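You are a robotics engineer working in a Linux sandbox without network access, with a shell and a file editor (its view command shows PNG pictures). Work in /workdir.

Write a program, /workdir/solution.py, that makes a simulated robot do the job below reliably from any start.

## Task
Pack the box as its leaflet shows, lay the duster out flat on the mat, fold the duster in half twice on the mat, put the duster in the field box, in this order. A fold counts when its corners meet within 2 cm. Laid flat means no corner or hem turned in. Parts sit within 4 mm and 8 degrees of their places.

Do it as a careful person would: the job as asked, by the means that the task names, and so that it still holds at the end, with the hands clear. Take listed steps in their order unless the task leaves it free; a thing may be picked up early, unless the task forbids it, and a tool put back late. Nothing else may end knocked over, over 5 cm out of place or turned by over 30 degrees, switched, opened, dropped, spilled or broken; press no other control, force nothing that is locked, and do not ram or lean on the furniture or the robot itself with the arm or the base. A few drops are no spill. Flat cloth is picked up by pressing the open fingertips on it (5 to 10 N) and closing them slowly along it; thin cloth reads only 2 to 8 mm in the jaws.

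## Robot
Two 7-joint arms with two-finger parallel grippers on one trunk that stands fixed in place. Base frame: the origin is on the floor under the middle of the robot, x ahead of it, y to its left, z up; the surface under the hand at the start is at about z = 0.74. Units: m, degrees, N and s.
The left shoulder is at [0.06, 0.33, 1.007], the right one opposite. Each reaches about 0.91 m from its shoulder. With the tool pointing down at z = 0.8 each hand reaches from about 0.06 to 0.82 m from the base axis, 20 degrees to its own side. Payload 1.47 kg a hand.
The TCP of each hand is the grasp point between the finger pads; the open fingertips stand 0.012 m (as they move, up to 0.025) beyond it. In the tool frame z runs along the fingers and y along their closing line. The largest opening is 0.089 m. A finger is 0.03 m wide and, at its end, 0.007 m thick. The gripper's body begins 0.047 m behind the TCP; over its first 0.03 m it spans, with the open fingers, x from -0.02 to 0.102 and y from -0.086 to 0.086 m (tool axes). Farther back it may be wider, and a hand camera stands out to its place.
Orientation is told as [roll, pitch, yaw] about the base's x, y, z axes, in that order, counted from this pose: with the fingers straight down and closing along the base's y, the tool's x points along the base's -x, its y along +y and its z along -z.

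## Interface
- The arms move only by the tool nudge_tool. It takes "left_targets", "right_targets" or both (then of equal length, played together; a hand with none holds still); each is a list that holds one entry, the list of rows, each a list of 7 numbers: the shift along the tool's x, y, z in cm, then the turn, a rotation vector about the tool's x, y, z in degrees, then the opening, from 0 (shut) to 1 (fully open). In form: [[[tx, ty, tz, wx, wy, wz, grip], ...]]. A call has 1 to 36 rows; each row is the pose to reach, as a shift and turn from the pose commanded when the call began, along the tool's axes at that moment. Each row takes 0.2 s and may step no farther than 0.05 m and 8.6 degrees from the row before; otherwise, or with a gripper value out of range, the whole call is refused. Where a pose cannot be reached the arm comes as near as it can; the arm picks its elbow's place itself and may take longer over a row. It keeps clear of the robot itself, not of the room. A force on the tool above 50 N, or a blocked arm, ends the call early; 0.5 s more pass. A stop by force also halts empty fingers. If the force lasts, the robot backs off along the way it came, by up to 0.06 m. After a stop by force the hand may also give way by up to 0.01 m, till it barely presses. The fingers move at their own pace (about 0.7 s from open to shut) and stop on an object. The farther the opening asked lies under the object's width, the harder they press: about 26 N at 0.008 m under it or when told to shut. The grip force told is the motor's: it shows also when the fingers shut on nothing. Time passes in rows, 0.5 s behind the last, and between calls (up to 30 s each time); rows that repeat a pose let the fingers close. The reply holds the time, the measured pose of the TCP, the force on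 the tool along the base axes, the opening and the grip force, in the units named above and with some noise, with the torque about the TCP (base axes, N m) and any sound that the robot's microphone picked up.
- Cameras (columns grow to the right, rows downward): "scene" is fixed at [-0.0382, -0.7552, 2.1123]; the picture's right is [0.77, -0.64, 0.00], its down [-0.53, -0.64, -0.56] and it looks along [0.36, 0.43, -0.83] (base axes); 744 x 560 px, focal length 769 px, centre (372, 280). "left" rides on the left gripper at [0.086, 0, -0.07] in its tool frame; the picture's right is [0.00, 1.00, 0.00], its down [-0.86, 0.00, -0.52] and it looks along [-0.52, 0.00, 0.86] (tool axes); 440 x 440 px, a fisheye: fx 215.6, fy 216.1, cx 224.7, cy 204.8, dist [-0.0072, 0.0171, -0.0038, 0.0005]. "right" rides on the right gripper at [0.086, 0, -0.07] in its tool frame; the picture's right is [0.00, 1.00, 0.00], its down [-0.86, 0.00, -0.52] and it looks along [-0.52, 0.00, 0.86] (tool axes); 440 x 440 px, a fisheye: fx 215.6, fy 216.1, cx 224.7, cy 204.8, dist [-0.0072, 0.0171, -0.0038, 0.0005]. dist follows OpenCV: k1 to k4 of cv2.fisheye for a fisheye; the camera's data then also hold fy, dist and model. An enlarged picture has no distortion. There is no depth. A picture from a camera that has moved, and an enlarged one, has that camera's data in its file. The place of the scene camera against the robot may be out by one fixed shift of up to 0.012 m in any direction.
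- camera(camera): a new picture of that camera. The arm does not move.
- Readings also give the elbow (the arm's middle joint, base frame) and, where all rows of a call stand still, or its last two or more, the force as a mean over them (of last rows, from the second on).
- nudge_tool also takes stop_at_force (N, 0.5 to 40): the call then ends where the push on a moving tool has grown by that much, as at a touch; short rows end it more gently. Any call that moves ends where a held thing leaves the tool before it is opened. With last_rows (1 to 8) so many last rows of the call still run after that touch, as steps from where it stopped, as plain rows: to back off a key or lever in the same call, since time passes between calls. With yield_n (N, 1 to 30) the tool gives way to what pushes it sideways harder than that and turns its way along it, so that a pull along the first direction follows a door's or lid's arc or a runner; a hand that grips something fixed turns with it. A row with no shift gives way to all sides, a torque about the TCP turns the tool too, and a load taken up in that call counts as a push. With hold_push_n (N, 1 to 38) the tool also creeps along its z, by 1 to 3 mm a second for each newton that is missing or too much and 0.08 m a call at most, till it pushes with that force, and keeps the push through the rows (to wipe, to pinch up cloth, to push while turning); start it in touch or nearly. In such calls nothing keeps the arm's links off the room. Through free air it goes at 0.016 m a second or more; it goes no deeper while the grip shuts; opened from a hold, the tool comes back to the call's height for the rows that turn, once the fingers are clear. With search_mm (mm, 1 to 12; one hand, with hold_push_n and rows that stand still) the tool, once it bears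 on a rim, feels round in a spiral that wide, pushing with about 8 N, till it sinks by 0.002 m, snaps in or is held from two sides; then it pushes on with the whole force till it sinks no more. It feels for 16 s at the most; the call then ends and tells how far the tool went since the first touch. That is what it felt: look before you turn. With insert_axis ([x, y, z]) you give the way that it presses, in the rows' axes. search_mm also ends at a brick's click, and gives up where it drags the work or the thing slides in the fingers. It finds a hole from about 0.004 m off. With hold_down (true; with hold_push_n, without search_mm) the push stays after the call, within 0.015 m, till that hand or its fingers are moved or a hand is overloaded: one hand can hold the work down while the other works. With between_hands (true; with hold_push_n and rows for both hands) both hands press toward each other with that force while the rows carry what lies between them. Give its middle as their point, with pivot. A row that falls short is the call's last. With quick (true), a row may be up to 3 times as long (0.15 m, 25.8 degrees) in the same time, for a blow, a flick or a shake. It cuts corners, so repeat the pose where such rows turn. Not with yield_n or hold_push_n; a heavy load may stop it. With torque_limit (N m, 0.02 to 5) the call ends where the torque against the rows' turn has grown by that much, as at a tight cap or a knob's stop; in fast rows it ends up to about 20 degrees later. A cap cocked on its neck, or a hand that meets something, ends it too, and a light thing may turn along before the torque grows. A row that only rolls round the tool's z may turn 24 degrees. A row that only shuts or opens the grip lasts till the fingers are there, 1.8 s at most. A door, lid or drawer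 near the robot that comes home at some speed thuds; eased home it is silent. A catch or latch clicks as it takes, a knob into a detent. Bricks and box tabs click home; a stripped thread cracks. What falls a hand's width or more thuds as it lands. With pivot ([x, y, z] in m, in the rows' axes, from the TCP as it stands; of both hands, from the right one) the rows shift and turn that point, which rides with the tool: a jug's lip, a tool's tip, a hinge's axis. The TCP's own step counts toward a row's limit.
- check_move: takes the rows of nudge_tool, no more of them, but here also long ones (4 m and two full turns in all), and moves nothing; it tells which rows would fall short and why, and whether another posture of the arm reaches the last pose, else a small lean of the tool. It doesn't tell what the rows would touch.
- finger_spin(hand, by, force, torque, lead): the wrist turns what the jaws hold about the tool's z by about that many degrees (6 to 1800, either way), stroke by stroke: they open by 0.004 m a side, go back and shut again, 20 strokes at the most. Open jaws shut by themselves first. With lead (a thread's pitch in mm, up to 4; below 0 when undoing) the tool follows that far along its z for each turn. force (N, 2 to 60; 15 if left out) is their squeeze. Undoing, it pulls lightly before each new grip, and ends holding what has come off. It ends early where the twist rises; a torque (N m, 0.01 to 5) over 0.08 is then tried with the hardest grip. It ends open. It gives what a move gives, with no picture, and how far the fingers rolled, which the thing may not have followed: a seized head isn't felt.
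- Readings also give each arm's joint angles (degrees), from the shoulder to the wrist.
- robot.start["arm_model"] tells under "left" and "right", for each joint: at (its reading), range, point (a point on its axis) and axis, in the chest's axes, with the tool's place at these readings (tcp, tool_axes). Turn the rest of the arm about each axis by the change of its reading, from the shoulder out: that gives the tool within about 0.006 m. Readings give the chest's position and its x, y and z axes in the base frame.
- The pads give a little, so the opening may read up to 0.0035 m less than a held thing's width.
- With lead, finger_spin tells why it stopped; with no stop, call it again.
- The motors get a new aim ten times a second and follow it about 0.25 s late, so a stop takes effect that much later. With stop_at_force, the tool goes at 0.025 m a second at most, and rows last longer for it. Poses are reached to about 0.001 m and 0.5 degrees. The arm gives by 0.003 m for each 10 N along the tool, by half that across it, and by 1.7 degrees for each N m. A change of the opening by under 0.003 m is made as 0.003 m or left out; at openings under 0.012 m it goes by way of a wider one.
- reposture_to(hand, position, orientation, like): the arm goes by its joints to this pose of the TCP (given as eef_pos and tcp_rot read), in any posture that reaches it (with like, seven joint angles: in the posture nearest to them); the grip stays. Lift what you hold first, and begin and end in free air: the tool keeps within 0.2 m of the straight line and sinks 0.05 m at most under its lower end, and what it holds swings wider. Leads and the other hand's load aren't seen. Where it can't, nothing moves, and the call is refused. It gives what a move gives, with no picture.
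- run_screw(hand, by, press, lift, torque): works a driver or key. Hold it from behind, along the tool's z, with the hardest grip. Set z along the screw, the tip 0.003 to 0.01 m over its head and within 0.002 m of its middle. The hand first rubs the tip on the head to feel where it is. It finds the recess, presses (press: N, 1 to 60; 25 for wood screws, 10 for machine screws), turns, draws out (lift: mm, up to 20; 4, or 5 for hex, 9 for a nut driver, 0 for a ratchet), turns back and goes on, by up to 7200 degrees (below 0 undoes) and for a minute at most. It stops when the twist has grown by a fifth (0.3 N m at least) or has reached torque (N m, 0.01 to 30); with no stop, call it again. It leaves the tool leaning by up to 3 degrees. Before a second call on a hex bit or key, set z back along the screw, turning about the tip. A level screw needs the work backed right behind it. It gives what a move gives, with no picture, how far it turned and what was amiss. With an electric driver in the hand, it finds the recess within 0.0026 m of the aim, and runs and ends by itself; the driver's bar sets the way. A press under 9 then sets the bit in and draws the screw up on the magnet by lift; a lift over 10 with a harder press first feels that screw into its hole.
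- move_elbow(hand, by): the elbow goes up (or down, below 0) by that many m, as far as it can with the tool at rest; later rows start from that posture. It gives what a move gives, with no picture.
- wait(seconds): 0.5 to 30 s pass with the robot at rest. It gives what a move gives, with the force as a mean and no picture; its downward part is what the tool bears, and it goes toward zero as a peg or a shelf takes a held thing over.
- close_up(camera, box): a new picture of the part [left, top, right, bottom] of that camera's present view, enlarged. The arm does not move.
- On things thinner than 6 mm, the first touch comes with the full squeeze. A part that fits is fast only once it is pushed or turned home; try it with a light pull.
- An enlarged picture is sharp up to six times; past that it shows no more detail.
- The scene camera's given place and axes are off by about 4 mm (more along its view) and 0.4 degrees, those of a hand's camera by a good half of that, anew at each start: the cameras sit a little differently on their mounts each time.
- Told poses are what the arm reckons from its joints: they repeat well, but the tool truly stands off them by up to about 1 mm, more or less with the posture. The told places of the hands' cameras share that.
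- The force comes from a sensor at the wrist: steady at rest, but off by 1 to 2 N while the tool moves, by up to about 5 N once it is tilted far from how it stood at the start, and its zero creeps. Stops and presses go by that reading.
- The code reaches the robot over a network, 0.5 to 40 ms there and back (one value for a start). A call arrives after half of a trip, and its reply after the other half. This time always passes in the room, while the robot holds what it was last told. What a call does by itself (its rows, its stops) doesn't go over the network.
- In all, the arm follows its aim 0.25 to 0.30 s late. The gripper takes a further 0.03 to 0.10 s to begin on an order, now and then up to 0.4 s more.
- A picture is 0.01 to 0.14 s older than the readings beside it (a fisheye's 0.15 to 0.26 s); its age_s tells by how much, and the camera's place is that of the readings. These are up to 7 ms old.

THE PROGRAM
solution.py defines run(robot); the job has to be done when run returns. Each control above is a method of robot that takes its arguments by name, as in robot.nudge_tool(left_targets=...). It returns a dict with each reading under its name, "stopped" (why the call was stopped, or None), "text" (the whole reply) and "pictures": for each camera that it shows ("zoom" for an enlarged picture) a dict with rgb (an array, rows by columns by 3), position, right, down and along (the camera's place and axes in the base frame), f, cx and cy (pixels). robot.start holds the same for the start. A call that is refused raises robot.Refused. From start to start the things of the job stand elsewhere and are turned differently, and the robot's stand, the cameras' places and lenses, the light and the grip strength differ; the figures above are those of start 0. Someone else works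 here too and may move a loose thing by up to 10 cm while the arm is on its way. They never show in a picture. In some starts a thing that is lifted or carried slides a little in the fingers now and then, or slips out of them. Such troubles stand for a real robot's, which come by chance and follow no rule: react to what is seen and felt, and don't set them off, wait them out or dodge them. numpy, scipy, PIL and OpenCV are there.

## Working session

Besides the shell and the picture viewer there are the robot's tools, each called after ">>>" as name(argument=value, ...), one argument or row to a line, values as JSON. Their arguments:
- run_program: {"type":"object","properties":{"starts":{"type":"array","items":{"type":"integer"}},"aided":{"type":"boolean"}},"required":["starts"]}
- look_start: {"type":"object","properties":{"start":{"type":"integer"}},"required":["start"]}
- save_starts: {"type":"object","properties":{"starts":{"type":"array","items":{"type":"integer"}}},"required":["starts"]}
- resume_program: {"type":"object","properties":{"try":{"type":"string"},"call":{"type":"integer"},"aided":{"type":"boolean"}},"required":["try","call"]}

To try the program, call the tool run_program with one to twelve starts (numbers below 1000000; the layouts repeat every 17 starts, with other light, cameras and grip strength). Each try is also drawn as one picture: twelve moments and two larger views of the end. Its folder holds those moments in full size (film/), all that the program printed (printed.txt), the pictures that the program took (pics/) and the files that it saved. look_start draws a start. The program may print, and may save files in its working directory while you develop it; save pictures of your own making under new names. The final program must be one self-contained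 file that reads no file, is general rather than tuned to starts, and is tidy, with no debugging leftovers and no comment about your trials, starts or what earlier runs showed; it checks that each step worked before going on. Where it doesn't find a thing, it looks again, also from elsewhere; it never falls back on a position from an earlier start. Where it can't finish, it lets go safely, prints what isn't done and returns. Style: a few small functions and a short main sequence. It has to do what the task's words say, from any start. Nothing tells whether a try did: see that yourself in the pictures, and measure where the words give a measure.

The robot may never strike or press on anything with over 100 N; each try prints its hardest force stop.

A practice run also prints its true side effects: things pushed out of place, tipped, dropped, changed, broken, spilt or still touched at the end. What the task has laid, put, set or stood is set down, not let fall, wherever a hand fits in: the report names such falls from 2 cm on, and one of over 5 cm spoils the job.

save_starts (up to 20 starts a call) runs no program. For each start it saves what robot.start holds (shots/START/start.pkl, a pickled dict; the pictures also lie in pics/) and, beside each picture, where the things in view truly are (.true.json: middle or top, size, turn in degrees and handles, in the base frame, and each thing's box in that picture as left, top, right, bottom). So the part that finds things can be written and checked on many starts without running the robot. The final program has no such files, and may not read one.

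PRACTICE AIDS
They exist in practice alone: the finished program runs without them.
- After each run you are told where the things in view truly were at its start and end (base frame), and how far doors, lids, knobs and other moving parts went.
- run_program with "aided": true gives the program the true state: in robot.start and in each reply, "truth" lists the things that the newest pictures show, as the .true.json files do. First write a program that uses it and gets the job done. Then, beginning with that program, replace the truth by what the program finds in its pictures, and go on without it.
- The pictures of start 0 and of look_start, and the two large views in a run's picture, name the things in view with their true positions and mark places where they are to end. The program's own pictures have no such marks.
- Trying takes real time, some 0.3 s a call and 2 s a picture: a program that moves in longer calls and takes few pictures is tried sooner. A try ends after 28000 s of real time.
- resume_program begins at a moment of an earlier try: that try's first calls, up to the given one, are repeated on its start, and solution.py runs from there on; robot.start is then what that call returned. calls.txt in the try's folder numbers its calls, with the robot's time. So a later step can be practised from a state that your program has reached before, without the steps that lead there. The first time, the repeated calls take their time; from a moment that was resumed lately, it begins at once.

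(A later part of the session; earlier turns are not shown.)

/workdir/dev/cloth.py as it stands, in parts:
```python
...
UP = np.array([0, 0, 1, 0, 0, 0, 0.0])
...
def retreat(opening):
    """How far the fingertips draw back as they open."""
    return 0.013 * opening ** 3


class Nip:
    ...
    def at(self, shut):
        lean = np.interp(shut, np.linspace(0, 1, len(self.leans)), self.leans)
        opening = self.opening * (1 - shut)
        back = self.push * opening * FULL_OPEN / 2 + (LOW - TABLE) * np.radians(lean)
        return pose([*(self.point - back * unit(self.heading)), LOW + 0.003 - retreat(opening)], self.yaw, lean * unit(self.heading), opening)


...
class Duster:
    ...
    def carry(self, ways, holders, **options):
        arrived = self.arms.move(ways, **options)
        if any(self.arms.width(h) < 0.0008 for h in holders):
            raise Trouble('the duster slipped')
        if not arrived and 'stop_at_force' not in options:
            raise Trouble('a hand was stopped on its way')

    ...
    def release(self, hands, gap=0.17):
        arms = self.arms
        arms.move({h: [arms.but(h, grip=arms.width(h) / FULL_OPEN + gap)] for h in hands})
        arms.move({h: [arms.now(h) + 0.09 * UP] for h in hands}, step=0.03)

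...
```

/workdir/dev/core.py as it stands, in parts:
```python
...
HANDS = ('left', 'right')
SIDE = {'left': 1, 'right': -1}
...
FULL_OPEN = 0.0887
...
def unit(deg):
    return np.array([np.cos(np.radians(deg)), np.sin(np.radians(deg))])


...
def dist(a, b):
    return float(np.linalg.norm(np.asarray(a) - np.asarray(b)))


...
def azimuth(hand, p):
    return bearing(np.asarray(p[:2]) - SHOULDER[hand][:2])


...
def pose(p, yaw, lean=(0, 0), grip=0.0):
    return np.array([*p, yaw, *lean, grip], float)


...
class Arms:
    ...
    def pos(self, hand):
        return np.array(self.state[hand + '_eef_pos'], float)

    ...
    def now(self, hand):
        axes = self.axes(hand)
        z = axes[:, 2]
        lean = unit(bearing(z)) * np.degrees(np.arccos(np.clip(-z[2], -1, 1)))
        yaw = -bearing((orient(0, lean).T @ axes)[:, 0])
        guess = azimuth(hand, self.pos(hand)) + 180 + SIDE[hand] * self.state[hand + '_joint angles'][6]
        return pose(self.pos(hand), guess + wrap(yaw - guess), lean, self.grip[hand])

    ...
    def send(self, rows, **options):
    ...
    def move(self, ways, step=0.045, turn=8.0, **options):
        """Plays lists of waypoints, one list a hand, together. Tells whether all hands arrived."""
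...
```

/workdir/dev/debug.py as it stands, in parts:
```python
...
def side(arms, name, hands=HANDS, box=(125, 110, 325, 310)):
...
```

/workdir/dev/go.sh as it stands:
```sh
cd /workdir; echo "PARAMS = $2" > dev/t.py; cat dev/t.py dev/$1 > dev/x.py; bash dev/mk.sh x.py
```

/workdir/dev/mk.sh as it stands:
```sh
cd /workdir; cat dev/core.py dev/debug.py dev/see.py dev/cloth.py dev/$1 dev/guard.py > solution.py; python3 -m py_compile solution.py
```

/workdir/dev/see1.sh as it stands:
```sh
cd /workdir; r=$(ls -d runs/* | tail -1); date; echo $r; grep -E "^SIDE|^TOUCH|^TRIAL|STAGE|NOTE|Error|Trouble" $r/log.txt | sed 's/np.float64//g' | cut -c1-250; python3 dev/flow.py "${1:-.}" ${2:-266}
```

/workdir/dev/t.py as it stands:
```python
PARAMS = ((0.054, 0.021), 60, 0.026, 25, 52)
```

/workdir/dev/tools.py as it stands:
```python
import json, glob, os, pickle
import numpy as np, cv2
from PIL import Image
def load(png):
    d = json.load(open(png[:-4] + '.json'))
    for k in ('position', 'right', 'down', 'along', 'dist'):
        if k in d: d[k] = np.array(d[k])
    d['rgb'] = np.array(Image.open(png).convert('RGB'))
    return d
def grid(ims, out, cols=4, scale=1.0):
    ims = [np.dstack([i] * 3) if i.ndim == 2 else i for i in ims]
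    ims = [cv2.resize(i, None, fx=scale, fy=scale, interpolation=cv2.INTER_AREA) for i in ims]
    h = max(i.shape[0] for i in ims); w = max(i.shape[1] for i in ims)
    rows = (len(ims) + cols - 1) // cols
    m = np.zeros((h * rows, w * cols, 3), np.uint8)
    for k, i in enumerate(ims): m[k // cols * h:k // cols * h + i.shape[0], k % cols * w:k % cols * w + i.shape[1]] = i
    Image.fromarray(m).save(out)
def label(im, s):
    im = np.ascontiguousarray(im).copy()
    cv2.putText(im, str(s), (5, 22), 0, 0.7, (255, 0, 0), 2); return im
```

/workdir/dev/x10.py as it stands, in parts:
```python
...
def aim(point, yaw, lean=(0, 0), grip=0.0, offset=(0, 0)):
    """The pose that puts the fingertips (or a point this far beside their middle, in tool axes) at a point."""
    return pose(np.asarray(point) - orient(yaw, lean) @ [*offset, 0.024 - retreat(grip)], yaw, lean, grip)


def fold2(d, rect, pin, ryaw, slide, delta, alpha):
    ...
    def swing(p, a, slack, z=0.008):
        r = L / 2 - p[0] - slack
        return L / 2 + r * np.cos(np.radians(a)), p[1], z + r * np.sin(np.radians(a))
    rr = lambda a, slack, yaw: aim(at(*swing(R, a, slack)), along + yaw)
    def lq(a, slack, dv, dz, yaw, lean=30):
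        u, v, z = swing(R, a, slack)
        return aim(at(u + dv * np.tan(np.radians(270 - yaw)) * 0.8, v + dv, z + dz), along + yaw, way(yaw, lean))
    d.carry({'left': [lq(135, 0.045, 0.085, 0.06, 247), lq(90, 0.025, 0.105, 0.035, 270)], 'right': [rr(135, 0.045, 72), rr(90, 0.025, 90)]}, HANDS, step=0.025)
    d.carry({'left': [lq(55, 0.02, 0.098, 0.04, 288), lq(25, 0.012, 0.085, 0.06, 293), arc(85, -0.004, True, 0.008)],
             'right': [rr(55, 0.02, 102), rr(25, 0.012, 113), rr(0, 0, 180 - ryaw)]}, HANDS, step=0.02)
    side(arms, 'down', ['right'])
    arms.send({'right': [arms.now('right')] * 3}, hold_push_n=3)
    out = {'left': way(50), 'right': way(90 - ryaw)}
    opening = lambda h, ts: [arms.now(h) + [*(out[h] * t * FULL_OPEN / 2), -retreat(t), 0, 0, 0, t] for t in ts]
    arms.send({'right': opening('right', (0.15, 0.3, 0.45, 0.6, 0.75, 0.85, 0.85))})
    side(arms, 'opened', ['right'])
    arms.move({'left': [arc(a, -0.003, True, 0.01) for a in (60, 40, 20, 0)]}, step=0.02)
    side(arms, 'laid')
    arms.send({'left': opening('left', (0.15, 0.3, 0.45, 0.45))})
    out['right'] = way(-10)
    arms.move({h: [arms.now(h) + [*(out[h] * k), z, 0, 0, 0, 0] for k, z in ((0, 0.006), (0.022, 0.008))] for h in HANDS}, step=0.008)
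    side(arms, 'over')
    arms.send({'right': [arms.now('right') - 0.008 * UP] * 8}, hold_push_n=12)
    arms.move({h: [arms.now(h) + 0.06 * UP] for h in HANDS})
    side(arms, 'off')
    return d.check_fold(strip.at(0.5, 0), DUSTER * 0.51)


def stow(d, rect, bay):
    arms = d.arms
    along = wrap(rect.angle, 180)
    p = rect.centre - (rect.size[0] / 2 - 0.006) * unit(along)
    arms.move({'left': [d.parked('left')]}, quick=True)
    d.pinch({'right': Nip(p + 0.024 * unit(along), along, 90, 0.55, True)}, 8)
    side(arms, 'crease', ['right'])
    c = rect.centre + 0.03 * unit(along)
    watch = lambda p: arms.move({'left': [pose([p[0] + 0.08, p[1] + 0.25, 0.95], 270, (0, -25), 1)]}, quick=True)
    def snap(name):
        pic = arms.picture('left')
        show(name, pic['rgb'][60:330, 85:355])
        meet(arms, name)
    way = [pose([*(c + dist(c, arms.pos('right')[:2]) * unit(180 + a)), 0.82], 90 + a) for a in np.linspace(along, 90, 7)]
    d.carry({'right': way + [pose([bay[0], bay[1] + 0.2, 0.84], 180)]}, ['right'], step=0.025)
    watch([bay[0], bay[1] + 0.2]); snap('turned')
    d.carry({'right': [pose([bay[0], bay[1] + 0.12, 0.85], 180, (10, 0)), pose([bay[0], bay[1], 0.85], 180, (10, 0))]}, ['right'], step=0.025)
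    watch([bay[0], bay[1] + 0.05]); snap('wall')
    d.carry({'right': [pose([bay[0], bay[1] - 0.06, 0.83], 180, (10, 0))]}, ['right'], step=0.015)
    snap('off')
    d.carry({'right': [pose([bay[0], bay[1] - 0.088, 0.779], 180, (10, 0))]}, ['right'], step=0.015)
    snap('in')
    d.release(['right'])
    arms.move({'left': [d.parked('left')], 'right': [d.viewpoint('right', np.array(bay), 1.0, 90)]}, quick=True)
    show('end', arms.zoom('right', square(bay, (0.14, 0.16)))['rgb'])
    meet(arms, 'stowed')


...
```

```bash
cd /workdir; cat dev/cloth.py
```

```text
# ---------------------------------------------------------------- handling the duster

LOW = TABLE + 0.024                 # height of the TCP with the shut fingertips on the table
UP = np.array([0, 0, 1, 0, 0, 0, 0.0])
ONE_LAYER, TWO_LAYERS = 0.0014, 0.0024


def square(centre, half, z=TABLE):
    return [[centre[0] + a * half[0], centre[1] + b * half[1], z] for a in (-1, 0, 1) for b in (-1, 0, 1)]


def retreat(opening):
    """How far the fingertips draw back as they open."""
    return 0.013 * opening ** 3


class Nip:
    """A pinch that shuts on a point, along a heading. If it pushes, the finger ahead stands still and the other does the way."""

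    def __init__(self, point, heading, yaw, opening=0.5, push=False, leans=(0, 0)):
        self.point, self.heading, self.opening, self.push, self.leans = point, heading, opening, push, leans
        self.yaw = yaw + wrap(heading + 90 - yaw, 180)

    def at(self, shut):
        lean = np.interp(shut, np.linspace(0, 1, len(self.leans)), self.leans)
        opening = self.opening * (1 - shut)
        back = self.push * opening * FULL_OPEN / 2 + (LOW - TABLE) * np.radians(lean)
        return pose([*(self.point - back * unit(self.heading)), LOW + 0.003 - retreat(opening)], self.yaw, lean * unit(self.heading), opening)


def tip_nip(tip, heading, yaw, depth=0.037, opening=0.5, leans=(0, 0)):
    """Pushes a tip of the cloth up against the finger that stands `depth` behind it."""
    return Nip(tip + depth * unit(heading), heading, yaw, opening, True, leans)


class Duster:
    def __init__(self, arms, mat):
        self.arms, self.mat = arms, np.asarray(mat)
        self.y = max(0.03, mat[1] - 0.025)
        self.plan = Plan(self.mat + [0.03, 0], (0.33, 0.36), TABLE + 0.004)
        self.allowed = self.plan.points[..., 1] > mat[1] - 0.312

    # ---- looking

    def parked(self, hand):
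        return pose([0.42, self.mat[1] + 0.38 * SIDE[hand], 1.02], 180, grip=1)

    def viewpoint(self, hand, centre, height, yaw=None):
        yaw = 180 + 90 * SIDE[hand] if yaw is None else yaw
        return reaching(hand, [*(centre - 0.04 * unit(yaw)), height], yaw, 1)

    def look(self, hand, centre, half):
        return Outline(self.arms.zoom(hand, square(centre, half)), self.plan, self.allowed)

    def survey(self, centre=None, half=(0.29, 0.31), height=1.12, yaw=None):
        centre = self.mat + [0.02, 0] if centre is None else centre
        self.arms.move({'left': [self.viewpoint('left', centre, height, yaw)], 'right': [self.parked('right')]}, quick=True)
        return self.look('left', centre, half)

    def measure(self, centre, size):
        """The duster's rectangle, as the mean of two opposite views in which the camera's errors cancel, and how far its outline strays."""
        half = [np.hypot(*size) / 2 + 0.02] * 2
        turns = (90, 270) if self.arms.now('left')[3] < 180 else (270, 90)
        views = [self.survey(centre, half, 0.9 + size[0] / 2, yaw) for yaw in turns]
        a, b = (view.fit(size, free=True) for view in views)
        stray = min(abs(rect.outside(view.rim)).max() for rect, view in zip((a, b), views))
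        show('measure', draw(views[1], rect=b))  # debug
        note('measure', a.centre, b.centre, a.size, b.size, a.angle, b.angle, 'gaps', views[1].corner_gaps(b), 'stray', stray)  # debug
        return Rect(*(a.centre + b.centre) / 2, a.angle + wrap(b.angle - a.angle, 180) / 2, *(a.size + b.size) / 2), stray

    def hang_length(self, holder):
        arms = self.arms
        top = arms.pos(holder) + (LOW - TABLE) * arms.axes(holder)[:, 2]
        pic = arms.picture(OTHER[holder])
        across = unit(bearing(top - pic['position']) + 90)
        u, z = np.meshgrid(np.arange(-0.13, 0.13, 0.002), np.arange(top[2], TABLE - 0.06, -0.002))
        points = np.dstack([top[0] + u * across[0], top[1] + u * across[1], z])
        mask = largest(sample(pic, points, yellowness(pic['rgb'])) > 0.13)
        return max(0.22, top[2] - z[mask].min(initial=top[2]))

    # ---- pinching, carrying and letting go

    def in_reach(self, hand, q):
        """Whether the hand can work in this pose, clear of its own shoulder and of what stands round the mat."""
        body = hull(q) - self.mat
        by_the_parts = body[:, 0].min() < 0.04 and body[:, 0].max() > -0.05
        # Close to its shoulder an arm swings its elbow out, the left one toward the wall beside the mat.
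        closest = max(0.21, 0.275 - 0.5 * self.mat[1]) if hand == 'left' else 0.21
        return (q[0] > 0.215 and abs(q[1] - self.mat[1]) < 0.29 and body[:, 0].max() < 0.285
                and not (by_the_parts and body[:, 1].min() < -0.325)
                and dist(q[:2], SHOULDER[hand][:2]) > closest and wrist_span(hand, [*q[:2], 0.86]) < 0.645)

    def carry(self, ways, holders, **options):
        arrived = self.arms.move(ways, **options)
        if any(self.arms.width(h) < 0.0008 for h in holders):
            raise Trouble('the duster slipped')
        if not arrived and 'stop_at_force' not in options:
            raise Trouble('a hand was stopped on its way')

    def lift_off(self, hands):
        self.arms.move({h: [self.arms.now(h) + 0.09 * UP] for h in hands})

    def touch(self, poses, force):
        if not all(self.in_reach(h, q) for h, q in poses.items()):
            raise Trouble('the place is out of reach')
        self.carry({h: [q + 0.09 * UP] for h, q in poses.items()}, (), quick=True)
        self.carry({h: [q + 0.02 * UP, q] for h, q in poses.items()}, ())
        self.arms.send({h: [q] * 4 for h, q in poses.items()}, hold_push_n=force)

    def rub(self, nips, stages, force):
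        """Works the fingers along the cloth under a light press."""
        sunk = {h: self.arms.pos(h)[2] - nip.at(round(stages[0]))[2] for h, nip in nips.items()}
        self.arms.send({h: [nip.at(t) + [*(0.0006 * (i % 2) * (not nip.push) * unit(nip.yaw)), sunk[h], 0, 0, 0, 0] for i, t in enumerate(stages)]
                        for h, nip in nips.items()}, hold_push_n=force)

    def pinch(self, nips, force=6):
        """Pinches the cloth; tells which hands came up empty."""
        self.touch({h: nip.at(0) for h, nip in nips.items()}, force)
        self.rub(nips, np.r_[np.linspace(0.1, 1, 10), 1], force)
        note('widths', {h: self.arms.width(h) for h in nips})  # debug
        return [h for h in nips if self.arms.width(h) < ONE_LAYER]

    def unpinch(self, nips):
        """Lets go by the reverse of the pinch, which draws the pleat flat again."""
        self.arms.send({h: [nip.at(1)] * 4 for h, nip in nips.items()}, hold_push_n=5)
        self.rub(nips, np.linspace(0.85, 0, 8), 5)
        self.lift_off(nips)

    def take(self, hands, find):
        """Pinches the tips that find(hand) names as (point, inward heading, yaw), trying deeper after a miss."""
        for depth, opening, force in ((0.037, 0.5, 6), (0.042, 0.55, 10), (0.055, 0.5, 8)):
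            hands = self.pinch({h: tip_nip(*find(h), depth, opening) for h in hands}, force)
            if not hands:
                return
            self.arms.move({h: [self.arms.now(h) + 0.03 * UP] for h in hands})
        raise Trouble('the pinch does not take')

    def release(self, hands, gap=0.17):
        arms = self.arms
        arms.move({h: [arms.but(h, grip=arms.width(h) / FULL_OPEN + gap)] for h in hands})
        arms.move({h: [arms.now(h) + 0.09 * UP] for h in hands}, step=0.03)

    def plough(self, outward, hover):
        """Lets go of corners: opens outward under a light press, then strokes the pleat out just above the cloth."""
        arms = self.arms
        arms.send({h: [arms.now(h) - 0.004 * UP] * 4 for h in outward}, hold_push_n=3)
        arms.send({h: [arms.now(h) + [*(unit(b) * t * FULL_OPEN / 2), -retreat(t), 0, 0, 0, t] for t in (0.1, 0.17, 0.25, 0.32, 0.4, 0.4)]
                   for h, b in outward.items()}, hold_push_n=3)
        strokes = {h: arms.now(h) + hover * UP for h in outward}
        for h, q in strokes.items():
            ends = (q + [*(d * unit(outward[h])), 0, 0, 0, 0, 0] for d in (0.055, 0.045, 0.035, 0.025, 0.015))
            strokes[h] = [q, next((end for end in ends if self.in_reach(h, end)), q)]
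        arms.move(strokes, step=0.007)
        self.lift_off(outward)

    def let_go(self):
        """Sets down whatever the hands still hold."""
        arms = self.arms
        full = [h for h in HANDS if arms.grip[h] < 0.05 and arms.width(h) > 0.0008]
        for h in set(HANDS) - set(full):
            arms.move({h: [arms.but(h, [*arms.pos(h)[:2], max(arms.pos(h)[2], 0.95)], grip=0.5), self.parked(h)]})
        if full:
            arms.move({h: [arms.but(h, [0.45, self.y + 0.11 * SIDE[h], LOW + 0.02], lean=(0, 0))] for h in full})
            self.release(full)

    def pair(self, legs, width, yaws):
        """Ways for both hands, `width` apart, through legs of (middle, height, bearing of their line)."""
        return {h: [reaching(h, [*(middle + SIDE[h] * width / 2 * unit(line)), LOW + height], yaws[h]) for middle, height, line in legs]
                for h in HANDS}

    def hoist(self, middle, height, line, yaws):
        """Lifts the cloth as it lies between the hands, and carries it to hang at this place; returns their distance."""
        left, right = (self.arms.now(h) for h in HANDS)
        width, was = dist(left[:2], right[:2]) + 0.003, line + wrap(bearing(left - right) - line)
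        first = np.clip((left + right)[:2] / 2, [0.33, self.y - 0.1], [0.58, self.y + 0.1])
        ways = {h: [] for h in HANDS}
        for t in np.linspace(0, 1, 2 + int(abs(line - was) / 12)):
            turned = {h: q[3] + (yaws[h] - q[3]) * t for h, q in zip(HANDS, (left, right))}
            for h, way in self.pair([(first + (middle - first) * t, height, was + (line - was) * t)], width, turned).items():
                ways[h] += way
        self.carry(ways, HANDS, step=0.035)
        return width

    def stretch(self, middle, height, span, yaws):
        """Hangs the cloth from both hands and pulls it taut from about this span; returns the true span."""
        place = [(middle, height, 90)]
        self.carry(self.pair(place, span - 0.03, yaws), HANDS, step=0.04)
        self.carry(self.pair(place, span + 0.07, yaws), HANDS, step=0.003, stop_at_force=2.0)
        note('stretched', round(span, 3), round(dist(self.arms.pos('left'), self.arms.pos('right')), 3))  # debug
        return dist(self.arms.pos('left')[:2], self.arms.pos('right')[:2]) - 0.006

    def lay(self, start, end, hang, width, yaws, line=90):
        """Lowers the hanging cloth while drawing it out on the mat."""
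        way = unit(bearing(end - start))
        self.carry(self.pair([(start, hang + 0.005, line), (start + 0.06 * way, hang - 0.025, line),
                              (end - 0.035 * way, 0.02, line), (end, 0.005, line)], width, yaws), HANDS, step=0.025)

    def runway(self, hang):
        """The near and the far end of the hands' way when they lay out cloth that hangs this long."""
        return np.array([np.interp(hang, (0.29, 0.38), (0.31, 0.245)), self.y]), np.array([0.65, self.y])

    # ---- laying out flat

    def grab(self, outline, middle):
        """Takes the duster with one hand, by a tip or in its middle."""
        spots = [(p + 0.025 * unit(heading), angle * 0.001 - dist(p, outline.centre) + 5 * max(0, p[0] - 0.64))
                 for p, heading, angle in outline.tips(widest=170)] + [(outline.centre, -1 if middle else 1)]
        choices = [(cost + 0.2 * wrist_span(h, [*p, 0.87]), h, Nip(p, 0, 180 + 20 * SIDE[h], 0.6)) for p, cost in spots for h in HANDS]
        choices = [c for c in choices if self.in_reach(c[1], c[2].at(0))]
        if not choices:
            raise Trouble('the duster lies out of reach')
        _, hand, nip = min(choices, key=lambda c: c[0])
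        show('heap', draw(outline, [nip.point]))  # debug
        self.arms.move({OTHER[hand]: [self.parked(OTHER[hand])]}, quick=True)
        if self.pinch({hand: nip}, 8):
            raise Trouble('the pinch does not take')
        return hand

    def trail(self, holder):
        """Hangs the duster from one hand, draws its lowest tip out on the mat and takes that with the other hand."""
        arms, picker, s = self.arms, OTHER[holder], SIDE[holder]
        top = np.array([0.46, self.mat[1] - 0.06 * s, 1.29])
        watch = pose([0.45, self.mat[1] - 0.36 * s, 1.04], 180 - 90 * s, (0, 28 * s), 1)
        self.carry({holder: [reaching(holder, (arms.pos(holder) + top) / 2, arms.now(holder)[3]), reaching(holder, top, 180)],
                    picker: [watch]}, [holder])
        length = self.hang_length(holder)
        note('hang', length)  # debug
        a = [0.46, top[1], min(top[2], LOW + length + 0.03)]
        b = [0.46, self.mat[1] + 0.25 * s, max(LOW + length - 0.15, 0.8)]
        view = self.viewpoint(picker, np.array([0.46, self.mat[1] - 0.14 * s]), 1.04)
        self.carry({holder: [reaching(holder, p, 180) for p in (a, b)], picker: [watch, view]}, [holder], step=0.035)

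        def find(_):
            arms.move({picker: [view]}, quick=True)
            o = self.look(picker, [0.46, self.mat[1] + 0.02 * s], (0.17, 0.19))
            end = o.rim[np.argmax(np.linalg.norm(o.rim - b[:2], axis=1) * (s * (o.rim[:, 1] - b[1]) < 0))]
            tip = next((t for t in o.tips() if dist(t[0], end) < 0.02), (end, bearing(b[:2] - end)))
            show('trail', draw(o, [tip[0]]))  # debug
            return tip[0], tip[1], 180
        self.take([picker], find)
        return length

    def third_corner(self):
        """With the cloth laid out double along its diagonal, a corner next to the one that the left hand holds."""
        held = self.arms.pos('left')[:2]
        self.arms.move({'right': [self.viewpoint('right', np.array([0.45, self.y - 0.07]), 1.12)]}, quick=True)
        o = self.look('right', [0.45, self.y], (0.22, 0.27))
        tips = [t for t in o.tips() if t[0][0] > held[0] + 0.1 and 0.24 < dist(t[0], held) < 0.43]
        show('W', draw(o, [t[0] for t in tips]))  # debug
        if not tips:
            raise Trouble('no third corner shows')
        tip = min(tips, key=lambda t: abs(dist(t[0], held) - 0.375) + 0.0005 * abs(t[2] - 90))
        return tip[0], tip[1], 270

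    def unfurl(self, holder):
        """Finds two opposite corners by hanging, then a third, and draws the duster out by the side between them."""
        arms = self.arms
        for enough in (0.475, 0.475, 0.45, 0.43, 0):
            length = self.trail(holder)
            if length > enough:
                break
            self.carry({holder: [arms.but(holder, [*arms.pos(holder)[:2], LOW + 0.03], lean=(0, 0))]}, HANDS)
            self.release([holder])
            holder = OTHER[holder]
        yaws, (near, far) = dict.fromkeys(HANDS, 180), self.runway(0.29)
        self.lay(far, near, 0.24, self.stretch(far, 0.27, length - 0.06, yaws), yaws)
        self.release(['right'], 0.45)
        self.take(['right'], lambda _: self.third_corner())
        span = dist(arms.pos('left')[:2], arms.pos('right')[:2])
        hang, yaws = 0.29 if span > 0.3 else 0.38, {'left': 225, 'right': 315}
        width = self.stretch(far, hang + 0.025, span, yaws)
        # Turning the other face down once lets a half that rides on top fall open.
        self.carry(self.pair([(near, 0.07, 90), (near + [0.03, 0], hang + 0.04, 90), (far, hang + 0.025, 90)], width, yaws), HANDS, step=0.04)
        self.lay(far, self.runway(hang)[0], hang, width, yaws)
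        self.plough({h: 135 * SIDE[h] for h in HANDS}, 0.002)

    def holds(self, outline, flip):
        """Ways to take the duster by a side, as (flaw, {hand: (tip, heading, yaw)}, the hands' turns, hanging length, way of laying)."""
        for flaw, p, q, length in outline.sides():
            facing = wrap(bearing(q - p) - 90)
            near = abs(facing) > 125
            skew = wrap(facing - 180 * near)
            tips, turns = {}, {}
            for h, tip in zip(HANDS, (p, q) if near else (q, p)):
                heading = skew - SIDE[h] * (45 if near else 135)
                turns[h] = flip * SIDE[h] * (90 if near else -90) - skew
                ends = [[x, self.y + SIDE[h] * length / 2] for x in (0.27, 0.65)]
                yaws = [y for y in heading + 90 + 180 * np.arange(-2, 4) if self.in_reach(h, tip_nip(tip, heading, y).at(0))]
                strains = {y: max(wrist_turn(h, tip, y), *(wrist_turn(h, e, y + turns[h]) for e in ends)) for y in yaws}
                if strains and min(strains.values()) < 155:
                    tips[h] = (tip, heading, min(strains, key=strains.get))
            if len(tips) == 2 and abs(skew) < 110:
                yield flaw, tips, turns, 0.29 if length > 0.35 else 0.38, -1 if near != flip else 1

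    def redraw(self, tips, turns, hang, way):
        """Hangs the duster by the two corners of a side and draws it out again."""
        self.take(HANDS, tips.get)
        yaws = {h: self.arms.now(h)[3] + turns[h] for h in HANDS}
        start, end = self.runway(hang)[::way]
        self.lay(start, end, hang, self.hoist(start, hang + 0.03, 90, yaws), yaws)
        self.plough({h: SIDE[h] * (90 - 45 * way) for h in HANDS}, 0.002)

    def iron(self, outline, rect):
        """Sets the shut fingers behind untidy corners, two at a time, and sweeps one finger out over each."""
        arms = self.arms
        for inward in ((135, 45) if rect.centre[0] > 0.46 else (45, 135)):
            poses, sweeps, worst = {}, {}, 0
            for h in HANDS:
                u = unit(wrap(rect.angle, 90) - SIDE[h] * inward)
                corner = min(rect.corners(), key=lambda c: c @ u)
                gap = dist(corner, outline.nearest(corner))
                depth, worst = np.clip(2 * gap + 0.03, 0.075, 0.14), max(worst, gap)
                for yaw in (180 + 20 * SIDE[h], 180 + 110 * SIDE[h], 180 - 70 * SIDE[h]):
                    end = Nip(corner + 0.03 * u, bearing(u), yaw).at(1)
                    if h not in poses and self.in_reach(h, end) and wrist_turn(h, end, end[3]) < 155:
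                        poses[h], sweeps[h] = Nip(corner + depth * u, bearing(u), yaw).at(1), u * (0.03 - depth)
            if poses and (worst > 0.006 or outline.area < 0.985 * DUSTER.prod()):
                self.touch(poses, 4)
                arms.send({h: [arms.now(h) + [*(sweeps[h] * t), -retreat(t), 0, 0, 0, t] for t in np.r_[np.linspace(0.15, 1, 13), 1]]
                           for h in poses}, hold_push_n=4)
                self.lift_off(poses)

    def lay_flat(self, last=None):
        """Works on the duster until it shows its whole outline; returns its rectangle."""
        redraws = 0
        for attempt in range(14):
            try:
                outline = self.survey()
                share = outline.area / DUSTER.prod()
                rect = outline.fit(DUSTER, free=share > 0.96)
                gap, stray = outline.corner_gaps(rect).max(), abs(rect.outside(outline.rim)).max()
                report(self, outline, rect, str(last))  # debug
                if last != 'misplaced' and share > 0.975 and stray < 0.01 and gap < (0.011 if last == 'ironed' else 0.008):
                    return rect
                if self.arms.state['time_s'] > CAP: break  # debug
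                was, last = last, 'failed'
                hold = min(self.holds(outline, redraws % 3 == 2), key=lambda c: c[0], default=None)
                if share > 0.93 and was not in ('ironed', 'misplaced'):
                    self.iron(outline, rect)
                    last = 'ironed'
                elif hold and share > 0.6 and was != 'failed':
                    redraws += 1
                    note('HOLD', round(hold[0], 3), hold[2:])  # debug
                    show('hold', draw(outline, [t[0] for t in hold[1].values()])[40:640, 60:660])  # debug
                    self.redraw(*hold[1:])
                    last = 'redrawn'
                else:
                    self.unfurl(self.grab(outline, attempt % 2))
                    last = 'unfurled'
            except Trouble as trouble:
                note('TROUBLE', trouble)  # debug
                self.let_go()
        raise Trouble('the duster does not lie flat')

    # ---- folding

    def check_fold(self, centre, size):
        rect, stray = self.measure(centre, size)
        meet(self.arms, 'fold', rect)  # debug
        if stray > 0.018 or (abs(rect.size - size) > 0.016).any():
            raise Trouble('the edges of the fold do not meet')
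        return rect

    def first_fold(self, rect):
        """Lifts the duster by both ends of its long middle line and lays the hanging halves down together."""
        for force in (6, 10, 14):
            rect, _ = self.measure(rect.centre, DUSTER)
            line = 55 + wrap(rect.angle - 55, 180)
            # The lower half comes out a little wider: its corner is the one that the second fold curls.
            ends = {h: rect.centre + SIDE[h] * (rect.size[0] / 2 - 0.014) * unit(line) + 0.005 * unit(line - 90) for h in HANDS}
            nips = {h: Nip(ends[h], line + 90, line + 160) for h in HANDS}
            if not self.pinch(nips, force):
                break
            self.unpinch(nips)
        else:
            raise Trouble('the pinch does not take')
        centre, way, yaws = np.array([0.445, max(0.03, self.mat[1] - 0.08)]), unit(100), dict.fromkeys(HANDS, 190)
        start = centre - 0.145 * way
        self.lay(start, centre + 0.06 * way, 0.135, self.hoist(start, 0.16, 10, yaws), yaws, 10)
        self.release(HANDS)
        return self.check_fold(centre, DUSTER * [1.01, 0.51])

    def second_fold(self, rect):
        """Takes both layers at the strip's near end and lays them on the far end."""
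        arms = self.arms
        for depth, opening in ((0.044, 0.58), (0.048, 0.62), (0.054, 0.68)):
            along = wrap(rect.angle, 180)
            near = Rect(*rect.centre, along, *rect.size)
            nips = {'left': tip_nip(near.at(-1, 1) - 0.011 * near.axes[1], along, 270, 0.033),
                    'right': tip_nip(near.at(-1, -1), along + 45, 135, depth, opening, (2, 3, 5))}
            if not self.pinch(nips, 8) and arms.width('right') > TWO_LAYERS:
                break
            self.unpinch(nips)
            rect, _ = self.measure(rect.centre, rect.size)
        else:
            raise Trouble('the pinch does not take both layers')
        ways = {}
        for h, turn in zip(HANDS, (0, max(-90, -82 - along))):
            q = arms.now(h)
            across = (2 * (rect.centre - nips[h].point) @ near.axes[0] + 0.002) * near.axes[0]
            ways[h] = [pose([*(nips[h].point + t * across), LOW + z], q[3] + turn * np.clip(2 * t - 0.5, 0, 1))
                       for t, z in ((0.04, 0.045), (0.25, 0.11), (0.5, 0.14), (0.75, 0.09), (0.95, 0.03), (1, 0.012))]
        self.carry(ways, HANDS, step=0.025)
        self.plough({'left': along, 'right': along - 45}, 0.003)
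        return self.check_fold(near.at(0.5, 0), DUSTER * 0.51)

    def stow(self, rect, bay):
        arms = self.arms
        along = wrap(rect.angle, 180)
        arms.move({'left': [self.parked('left')]}, quick=True)
        p = rect.centre - (rect.size[0] / 2 - 0.006) * unit(along)
        if self.pinch({'right': Nip(p + 0.024 * unit(along), along, 90, 0.55, True)}, 8):
            raise Trouble('the pinch does not take')
        c = rect.centre + 0.03 * unit(along)
        way = [pose([*(c + dist(c, arms.pos('right')[:2]) * unit(180 + a)), 0.82], 90 + a) for a in np.linspace(along, 90, 7)]
        way += [pose([bay[0], bay[1] + 0.2, 0.84], 180), pose([bay[0], bay[1] + 0.12, 0.85], 180, (10, 0)),
                pose([bay[0], bay[1], 0.83], 180, (10, 0)), pose([bay[0], bay[1] - 0.088, 0.779], 180, (10, 0))]
        self.carry({'right': way}, ['right'], step=0.025)
        self.release(['right'])
        arms.move({'right': [self.viewpoint('right', np.array(bay), 1.0, 90)]}, quick=True)
        show('end', arms.zoom('right', square(bay, (0.14, 0.16)))['rgb'])  # debug
```

```bash
cd /workdir; sed -e 's/np.float64//g' runs/036_start4/log.txt | grep -E "rows" | sed -E 's/ \| r.*//' | cut -c1-170 | tail -32; ls runs | tr '\n' ' '; cat dev/flow.py dev/sheet.py
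```

```text
  [84s sim 186.3] 5 rows l [0.3018, 0.0304, 0.8335] [0.0, -24.8, -128.8] F [-0.2, -0.1, 0.0] w 0.0024 e [0.2, 0.43, 1.25] q7 103
  [91s sim 187.7] 4 rows l [0.3018, 0.0304, 0.8335] [0.0, -24.8, -128.8] F [-0.2, -0.1, -0.1] w 0.0024 e [0.2, 0.43, 1.25] q7 103
  [100s sim 189.3] 5 rows l [0.3674, -0.0023, 0.8574] [-0.4, -25.1, -116.5] F [-0.4, -0.4, -0.1] w 0.0024 e [0.21, 0.41, 1.25] q7 111
  [112s sim 191.2] 7 rows l [0.3669, -0.002, 0.8573] [-0.4, -25.0, -116.5] F [-0.1, 0.0, -0.2] w 0.0024 e [0.21, 0.41, 1.25] q7 111
  [119s sim 193.0] 6 rows l [0.3669, -0.0019, 0.8572] [-0.4, -25.0, -116.5] F [-0.2, 0.1, 0.0] w 0.0024 e [0.21, 0.41, 1.25] q7 111
  [123s sim 193.9] 2 rows l [0.3669, -0.002, 0.8573] [-0.4, -25.0, -116.5] F [-0.1, 0.1, 0.1] w 0.0024 e [0.21, 0.41, 1.25] q7 111
  [138s sim 196.3] 9 rows l [0.445, 0.0584, 0.9409] [0.3, -30.1, -79.1] F [0.0, -0.2, -0.1] w 0.0024 e [0.13, 0.44, 1.27] q7 134
  [155s sim 199.5] 13 rows l [0.5588, 0.0533, 0.8584] [-0.1, -24.9, -57.3] F [0.0, -0.2, -0.2] w 0.0024 e [0.22, 0.35, 1.26] q7 153
  [161s sim 200.7] 3 rows l [0.5586, 0.0535, 0.8585] [-0.1, -25.0, -57.3] F [0.0, 0.0, -0.2] w 0.0024 e [0.22, 0.35, 1.26] q7 153
  [170s sim 202.7] 7 rows l [0.5587, 0.0536, 0.8585] [-0.1, -25.0, -57.3] F [0.0, 0.0, -0.1] w 0.0024 e [0.22, 0.35, 1.26] q7 153
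  [182s sim 204.8] 8 rows l [0.6175, 0.1078, 0.775] [0.1, -5.1, -49.9] F [-0.3, -0.4, 0.5] w 0.0024 e [0.29, 0.33, 1.2] q7 169
  [190s sim 206.3] 4 rows l [0.6268, 0.125, 0.7728] [0.1, -5.1, -49.9] F [-0.2, -0.1, -0.1] w 0.0396 e [0.29, 0.34, 1.19] q7 167
  [195s sim 207.6] 4 rows l [0.6377, 0.144, 0.7811] [0.1, -5.1, -49.9] F [0.0, 0.0, 0.0] w 0.0396 e [0.29, 0.35, 1.19] q7 164
  [204s sim 209.9] 8 rows l [0.6374, 0.1439, 0.7813] [0.2, -5.1, -49.9] F [-0.1, 0.1, -0.2] w 0.0396 e [0.29, 0.35, 1.19] q7 164
  [207s sim 211.0] 2 rows l [0.638, 0.1445, 0.8415] [0.2, -5.2, -49.9] F [0.0, 0.1, 0.0] w 0.0396 e [0.27, 0.35, 1.22] q7 162
  [211s sim 213.7] 6 rows l [0.5518, 0.0827, 1.0047] [-0.4, -0.1, -90.1] F [-0.2, 0.0, -0.1] w 0.0888 e [0.21, 0.34, 1.26] q7 131
  [215s sim 216.9] 9 rows l [0.5518, 0.0109, 1.0039] [0.0, -0.2, 108.1] F [-0.2, -0.1, -0.1] w 0.0888 e [0.29, 0.34, 1.19] q7 -12
  [216s sim 217.7] 1 rows l [0.552, 0.0027, 1.0047] [0.1, -0.1, 89.7] F [-0.1, 0.1, 0.0] w 0.0888 e [0.3, 0.34, 1.18] q7 -29
  [220s sim 219.7] 5 rows l [0.4271, 0.3803, 1.0188] [0.0, 1.0, 174.7] F [-0.2, -1.4, 0.0] w 0.0888 e [0.04, 0.55, 1.21] q7 25
  [223s sim 221.3] 5 rows l [0.4271, 0.3807, 1.0184] [0.0, 1.0, 174.8] F [-0.3, -0.1, -0.1] w 0.0888 e [0.04, 0.55, 1.21] q7 25
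  [225s sim 222.5] 3 rows l [0.4271, 0.3806, 1.0185] [0.0, 1.0, 174.8] F [-0.2, -0.2, 0.0] w 0.0888 e [0.04, 0.55, 1.21] q7 25
  [232s sim 223.8] 4 rows l [0.4271, 0.3806, 1.0185] [0.0, 1.0, 174.8] F [-0.2, -0.1, 0.0] w 0.0888 e [0.04, 0.55, 1.21] q7 25
  [248s sim 227.1] 11 rows l [0.427, 0.3807, 1.0185] [0.0, 1.0, 174.8] F [-0.2, -0.1, 0.0] w 0.0888 e [0.04, 0.55, 1.21] q7 25
  [284s sim 233.1] 27 rows l [0.4271, 0.3809, 1.0186] [0.0, 1.0, 174.9] F [-0.3, -0.1, 0.0] w 0.0888 e [0.04, 0.55, 1.21] q7 25
  [298s sim 235.7] 6 rows l [0.4229, 0.0291, 0.9506] [-0.2, -25.1, -90.1] F [0.0, 0.0, 0.1] w 0.0888 e [0.11, 0.38, 1.3] q7 116
  [315s sim 238.1] 9 rows l [0.4229, 0.0293, 0.9506] [-0.2, -25.1, -90.1] F [-0.1, 0.0, -0.1] w 0.0888 e [0.11, 0.38, 1.3] q7 116
  [323s sim 239.8] 2 rows l [0.4241, -0.1201, 0.951] [0.1, -25.0, -90.1] F [-0.2, 0.0, 0.0] w 0.0888 e [0.08, 0.2, 1.27] q7 105
  [336s sim 241.4] 5 rows l [0.4241, -0.1202, 0.951] [0.1, -25.0, -90.1] F [-0.1, 0.1, 0.1] w 0.0888 e [0.08, 0.2, 1.27] q7 105
  [346s sim 242.8] 4 rows l [0.424, -0.1202, 0.951] [0.1, -25.0, -90.1] F [0.0, 0.1, 0.0] w 0.0888 e [0.08, 0.2, 1.27] q7 105
  [353s sim 243.8] 1 rows l [0.4241, -0.1203, 0.951] [0.1, -25.0, -90.1] F [-0.1, 0.1, 0.2] w 0.0888 e [0.08, 0.2, 1.27] q7 105
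  [357s sim 245.0] 3 rows l [0.424, -0.1204, 0.9511] [0.1, -25.0, -90.1] F [-0.1, 0.1, 0.1] w 0.0888 e [0.08, 0.2, 1.27] q7 105
  [360s sim 247.2] 6 rows l [0.4203, 0.3606, 1.0127] [2.5, 0.1, -172.9] F [0.0, 1.0, 0.4] w 0.0888 e [0.04, 0.55, 1.2] q7 39
002_start15 003_start15 004_start1 004_start15 004_start7 004_start9 005_start0 005_start1 005_start11 005_start13 005_start14 005_start15 005_start16 005_start3 005_start4 005_start6 005_start7 005_start9 006_start0 006_start1 006_start10 006_start15 006_start16 006_start2 006_start3 006_start4 006_start6 006_start7 006_start8 006_start9 007_start0 007_start1 007_start15 007_start3 007_start4 007_start6 007_start7 007_start9 008_start4 009_start4 010_start4 011_start4 012_start4 013_start4 014_start4 015_start4 016_start4 017_start4 018_start0 018_start1 018_start10 018_start11 018_start2 018_start3 018_start4 018_start5 018_start6 018_start7 018_start8 018_start9 019_start0 019_start1 019_start10 019_start11 019_start2 019_start3 019_start4 019_start5 019_start6 019_start7 019_start8 019_start9 020_start0 020_start1 020_start10 020_start11 020_start2 020_start3 020_start4 020_start5 020_start6 020_start7 020_start8 020_start9 021_start4 022_start4 023_start4 024_start4 025_start4 026_start4 027_start4 028_start4 029_start0 029_start10 029_start11 029_start13 029_start14 029_start15 029_start16 029_start2 029_start5 029_start6 029_start8 029_start9 030_start4 031_start4 032_start4 033_start4 034_start4 035_start4 036_start4 import sys,glob,re,cv2,numpy as np
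r=sorted(glob.glob('/workdir/runs/*'))[-1] if len(sys.argv)<4 else glob.glob('/workdir/runs/'+sys.argv[3])[0]
pat=sys.argv[1]; H=int(sys.argv[2]); W=1600
rows=[[]]; x=0
for f in sorted(glob.glob(r+'/dbg*.png')):
    n=f.split('/')[-1][3:-4]
    if not re.search(pat,n): continue
    im=cv2.imread(f); im=cv2.resize(im,(im.shape[1]*H//im.shape[0],H),interpolation=cv2.INTER_AREA)
    cv2.putText(im,n,(3,14),0,0.5,(0,0,255),1)
    if x+im.shape[1]>W: rows.append([]); x=0
    rows[-1].append(im); x+=im.shape[1]
cv2.imwrite('/workdir/tmp/m.png',np.vstack([np.hstack(q+[np.zeros((H,W-sum(i.shape[1] for i in q),3),np.uint8)]) for q in rows]))
import sys,glob,re
sys.path.insert(0,'/workdir/dev')
from tools import *
# usage: sheet.py out run starts(comma) pattern(regex) scale cols
out,run,starts,pat,scale=sys.argv[1:6]
rows=[]
for s in starts.split(','):
    fs=[f for f in sorted(glob.glob(f'/workdir/runs/{run}_start{s}/dbg*.png')) if re.search(pat,f.split('/')[-1])]
    rows.append([label(np.array(Image.open(f).convert('RGB')),f"{s} {f.split('/')[-1][3:-4]}") for f in fs])
if len(sys.argv)>6:
    ims=[i for r in rows for i in r]; cols=int(sys.argv[6])
else:
    cols=max(len(r) for r in rows); ims=[i for r in rows for i in r+[np.zeros((8,8,3),np.uint8)]*(cols-len(r))]
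grid(ims,out,cols,float(scale))
```

```bash
cd /workdir; python3 - <<'E'
s=open('dev/cloth.py').read()
s=s.replace("return pose([0.42, self.mat[1] + 0.38 * SIDE[hand], 1.02], 180, grip=1)",
"return pose([0.55, self.mat[1] + 0.32, 1.02] if hand == 'left' else [0.42, self.mat[1] - 0.38, 1.02], 180, grip=1)")
open('dev/cloth.py','w').write(s)
s=open('dev/x10.py').read()
a=s.index("    d.carry({'left': [lq(55"); b=s.index("    side(arms, 'off')")
s=s[:a]+'''    lyaw = lambda p: min(335, azimuth('left', p) + 332 - along)
    low = lambda u, v, z, lean: aim(at(L - u, v, z), along + min(lyaw(at(L - u, v)), 305), way(min(lyaw(at(L - u, v)), 305), lean))
    d.carry({'left': [lq(55, 0.02, 0.098, 0.04, 288), lq(25, 0.012, 0.09, 0.055, 293), low(0.045, 0.098, 0.06, 30)],
             'right': [rr(55, 0.02, 100), rr(25, 0.012, 108), rr(0, 0, 112)]}, HANDS, step=0.02)
    side(arms, 'down', ['right'])
    arms.send({'right': [arms.now('right')] * 3}, hold_push_n=3)
    out = {'left': way(50), 'right': way(22)}
    opening = lambda h, ts: [arms.now(h) + [*(out[h] * t * FULL_OPEN / 2), -retreat(t), 0, 0, 0, t] for t in ts]
    arms.send({'right': opening('right', (0.15, 0.3, 0.45, 0.6, 0.75, 0.85, 0.85))})
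    side(arms, 'opened', ['right'])
    arms.move({'right': [arms.now('right') + [*way(28, k), z, 0, 0, 0, 0] for k, z in ((0, 0.006), (0.028, 0.008))], 'left': [low(0.04, 0.103, 0.053, 27), low(0.03, 0.115, 0.035, 18)]}, step=0.008)
    side(arms, 'over', ['right'])
    arms.send({'right': [arms.now('right') - 0.008 * UP] * 6}, hold_push_n=12, hold_down=True)
    arms.move({'left': [low(G[0], G[1] - 0.003, 0.01, 5)]}, step=0.012)
    side(arms, 'laid')
    arms.send({'left': opening('left', (0.15, 0.3, 0.45, 0.45))})
    arms.move({'left': [arms.now('left') + [*(out['left'] * k), z, 0, 0, 0, 0] for k, z in ((0, 0.002), (0.022, 0.004))]}, step=0.008)
    arms.move({h: [arms.now(h) + 0.06 * UP] for h in HANDS})
'''+s[b:]
a=s.index("    side(arms, 'crease'"); b=s.index("    d.release(['right'])")
s=s[:a]+'''    c = rect.centre + 0.03 * unit(along)
    way = [pose([*(c + dist(c, arms.pos('right')[:2]) * unit(180 + a)), 0.82], 90 + a) for a in np.linspace(along, 98, 7)]
    x = bay[0] + 0.0
    d.carry({'right': way + [pose([x, bay[1] + 0.2, 0.84], 188), pose([x, bay[1] + 0.12, 0.85], 188, (10, 0)), pose([x, bay[1], 0.85], 188, (10, 0))]}, ['right'], step=0.025)
    d.carry({'right': [pose([x, bay[1] - 0.06, 0.83], 188, (10, 0)), pose([x, bay[1] - 0.088, 0.779], 188, (10, 0))]}, ['right'], step=0.015)
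'''+s[b:]
open('dev/x11.py','w').write(s)
E
bash dev/go.sh x11.py "((0.054, 0.021), 60, 0.026, 25, 52)"
```

```text
(no output)
```

>>> resume_program(
  try="020_start4",
  call=83,
  aided=true,
)

```text
start 4: the program ran to its end; ended at 246 s after 62 calls; force stops 0; side effects: none; picture: runs/037_start4/film.png
truly, at the start (base frame, m): flight pack middle [0.573, -0.399, 0.795], turned -76.0 degrees; flight pack middle [0.629, -0.392, 0.795], turned -90.0 degrees; glue bottle middle [0.649, -0.498, 0.791], turned 60.0 degrees; propeller tube middle [0.657, -0.307, 0.807], turned -171.0 degrees; cell checker middle [0.582, -0.488, 0.778], turned 131.0 degrees; duster middle [0.688, 0.021, 0.763], its own corners [[0.624, 0.107, 0.741], [0.597, 0.017, 0.748], [0.799, -0.068, 0.741], [0.64, 0.078, 0.784]], 18% lying open; mat top [0.482, 0.024, 0.74], turned -90.0 degrees; field box top [0.343, -0.421, 0.746], turned -90.0 degrees; field box middle [0.375, -0.421, 0.763], turned -90.0 degrees; field box leaflet middle [0.861, -0.318, 0.873], turned -95.0 degrees; teal t-shirt middle [0.881, 0.114, 0.779], its own corners (two of the hem, then the upper outer ends) [[0.8, 0.119, 0.746], [0.876, 0.137, 0.745], [0.897, 0.015, 0.745], [0.82, 0.187, 0.747]], the middle of its top edge [0.973, 0.061, 0.746], 17% lying open; laundry tub middle [0.872, 0.104, 0.782], turned -90.0 degrees; folded teal t-shirt middle [0.378, 0.461, 0.771], turned -89.0 degrees; folded teal t-shirt middle [0.376, 0.453, 0.75], turned -91.0 degrees
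truly, at the end (base frame, m): flight pack middle [0.573, -0.399, 0.795], turned -76.0 degrees; flight pack middle [0.629, -0.392, 0.795], turned -90.0 degrees; glue bottle middle [0.649, -0.498, 0.791], turned 60.0 degrees; propeller tube middle [0.657, -0.307, 0.807], turned -171.0 degrees; cell checker middle [0.582, -0.488, 0.778], turned 131.0 degrees; duster middle [0.351, -0.422, 0.75], its own corners [[0.426, -0.317, 0.747], [0.429, -0.321, 0.75], [0.419, -0.315, 0.75], [0.424, -0.339, 0.763]], 26% lying open; mat top [0.482, 0.024, 0.74], turned -90.0 degrees; field box top [0.343, -0.421, 0.746], turned -90.0 degrees; field box middle [0.375, -0.421, 0.763], turned -90.0 degrees; folded teal t-shirt middle [0.378, 0.461, 0.771], turned -89.0 degrees; folded teal t-shirt middle [0.376, 0.453, 0.75], turned -91.0 degrees; charging chart middle [0.243, -0.764, 0.873], turned 0.0 degrees; carton of wheels middle [0.937, 0.31, 1.236], turned -88.0 degrees
```

```bash
cd /workdir; bash dev/see1.sh '^(0[2-9]|1)' 266
```

```text
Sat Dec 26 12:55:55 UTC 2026
runs/037_start4
SIDE T [ 0.269 -0.093  0.74 ] K [0.239 0.062 0.74 ] along 10.925654308776828 far [ 0.667 -0.016  0.74 ]
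SIDE shift [0.001 0.005]
SIDE shut {'left': 0.0024, 'right': 0.0032} [[0.666, -0.014, 0.741], [0.662, -0.018, 0.744], [0.301, -0.109, 0.776], [0.303, -0.1, 0.766]]
SIDE down {'left': 0.0024, 'right': 0.0032} [[0.668, -0.013, 0.741], [0.664, -0.017, 0.744], [0.642, -0.047, 0.777], [0.638, -0.043, 0.766]]
SIDE opened {'left': 0.0024, 'right': 0.0756} [[0.667, -0.014, 0.741], [0.663, -0.018, 0.743], [0.682, -0.008, 0.741], [0.66, -0.025, 0.756]]
SIDE over {'left': 0.0024, 'right': 0.0756} [[0.667, -0.014, 0.741], [0.663, -0.018, 0.742], [0.682, -0.008, 0.741], [0.66, -0.023, 0.756]]
SIDE laid {'left': 0.0024, 'right': 0.0775} [[0.668, -0.014, 0.741], [0.664, -0.018, 0.742], [0.682, -0.007, 0.741], [0.661, -0.025, 0.748]]
SIDE off {'left': 0.0396, 'right': 0.0756} [[0.667, -0.014, 0.741], [0.663, -0.019, 0.742], [0.682, -0.008, 0.741], [0.662, -0.021, 0.755]]
STAGE fold 220 s [0.212 0.16 ] d [6, 13, 16, 16, 21, 27] top 0.762 open 0.26
STAGE stowed 246 s d [5, 7, 11, 22, 27, 27] top 0.772 open 0.26
```

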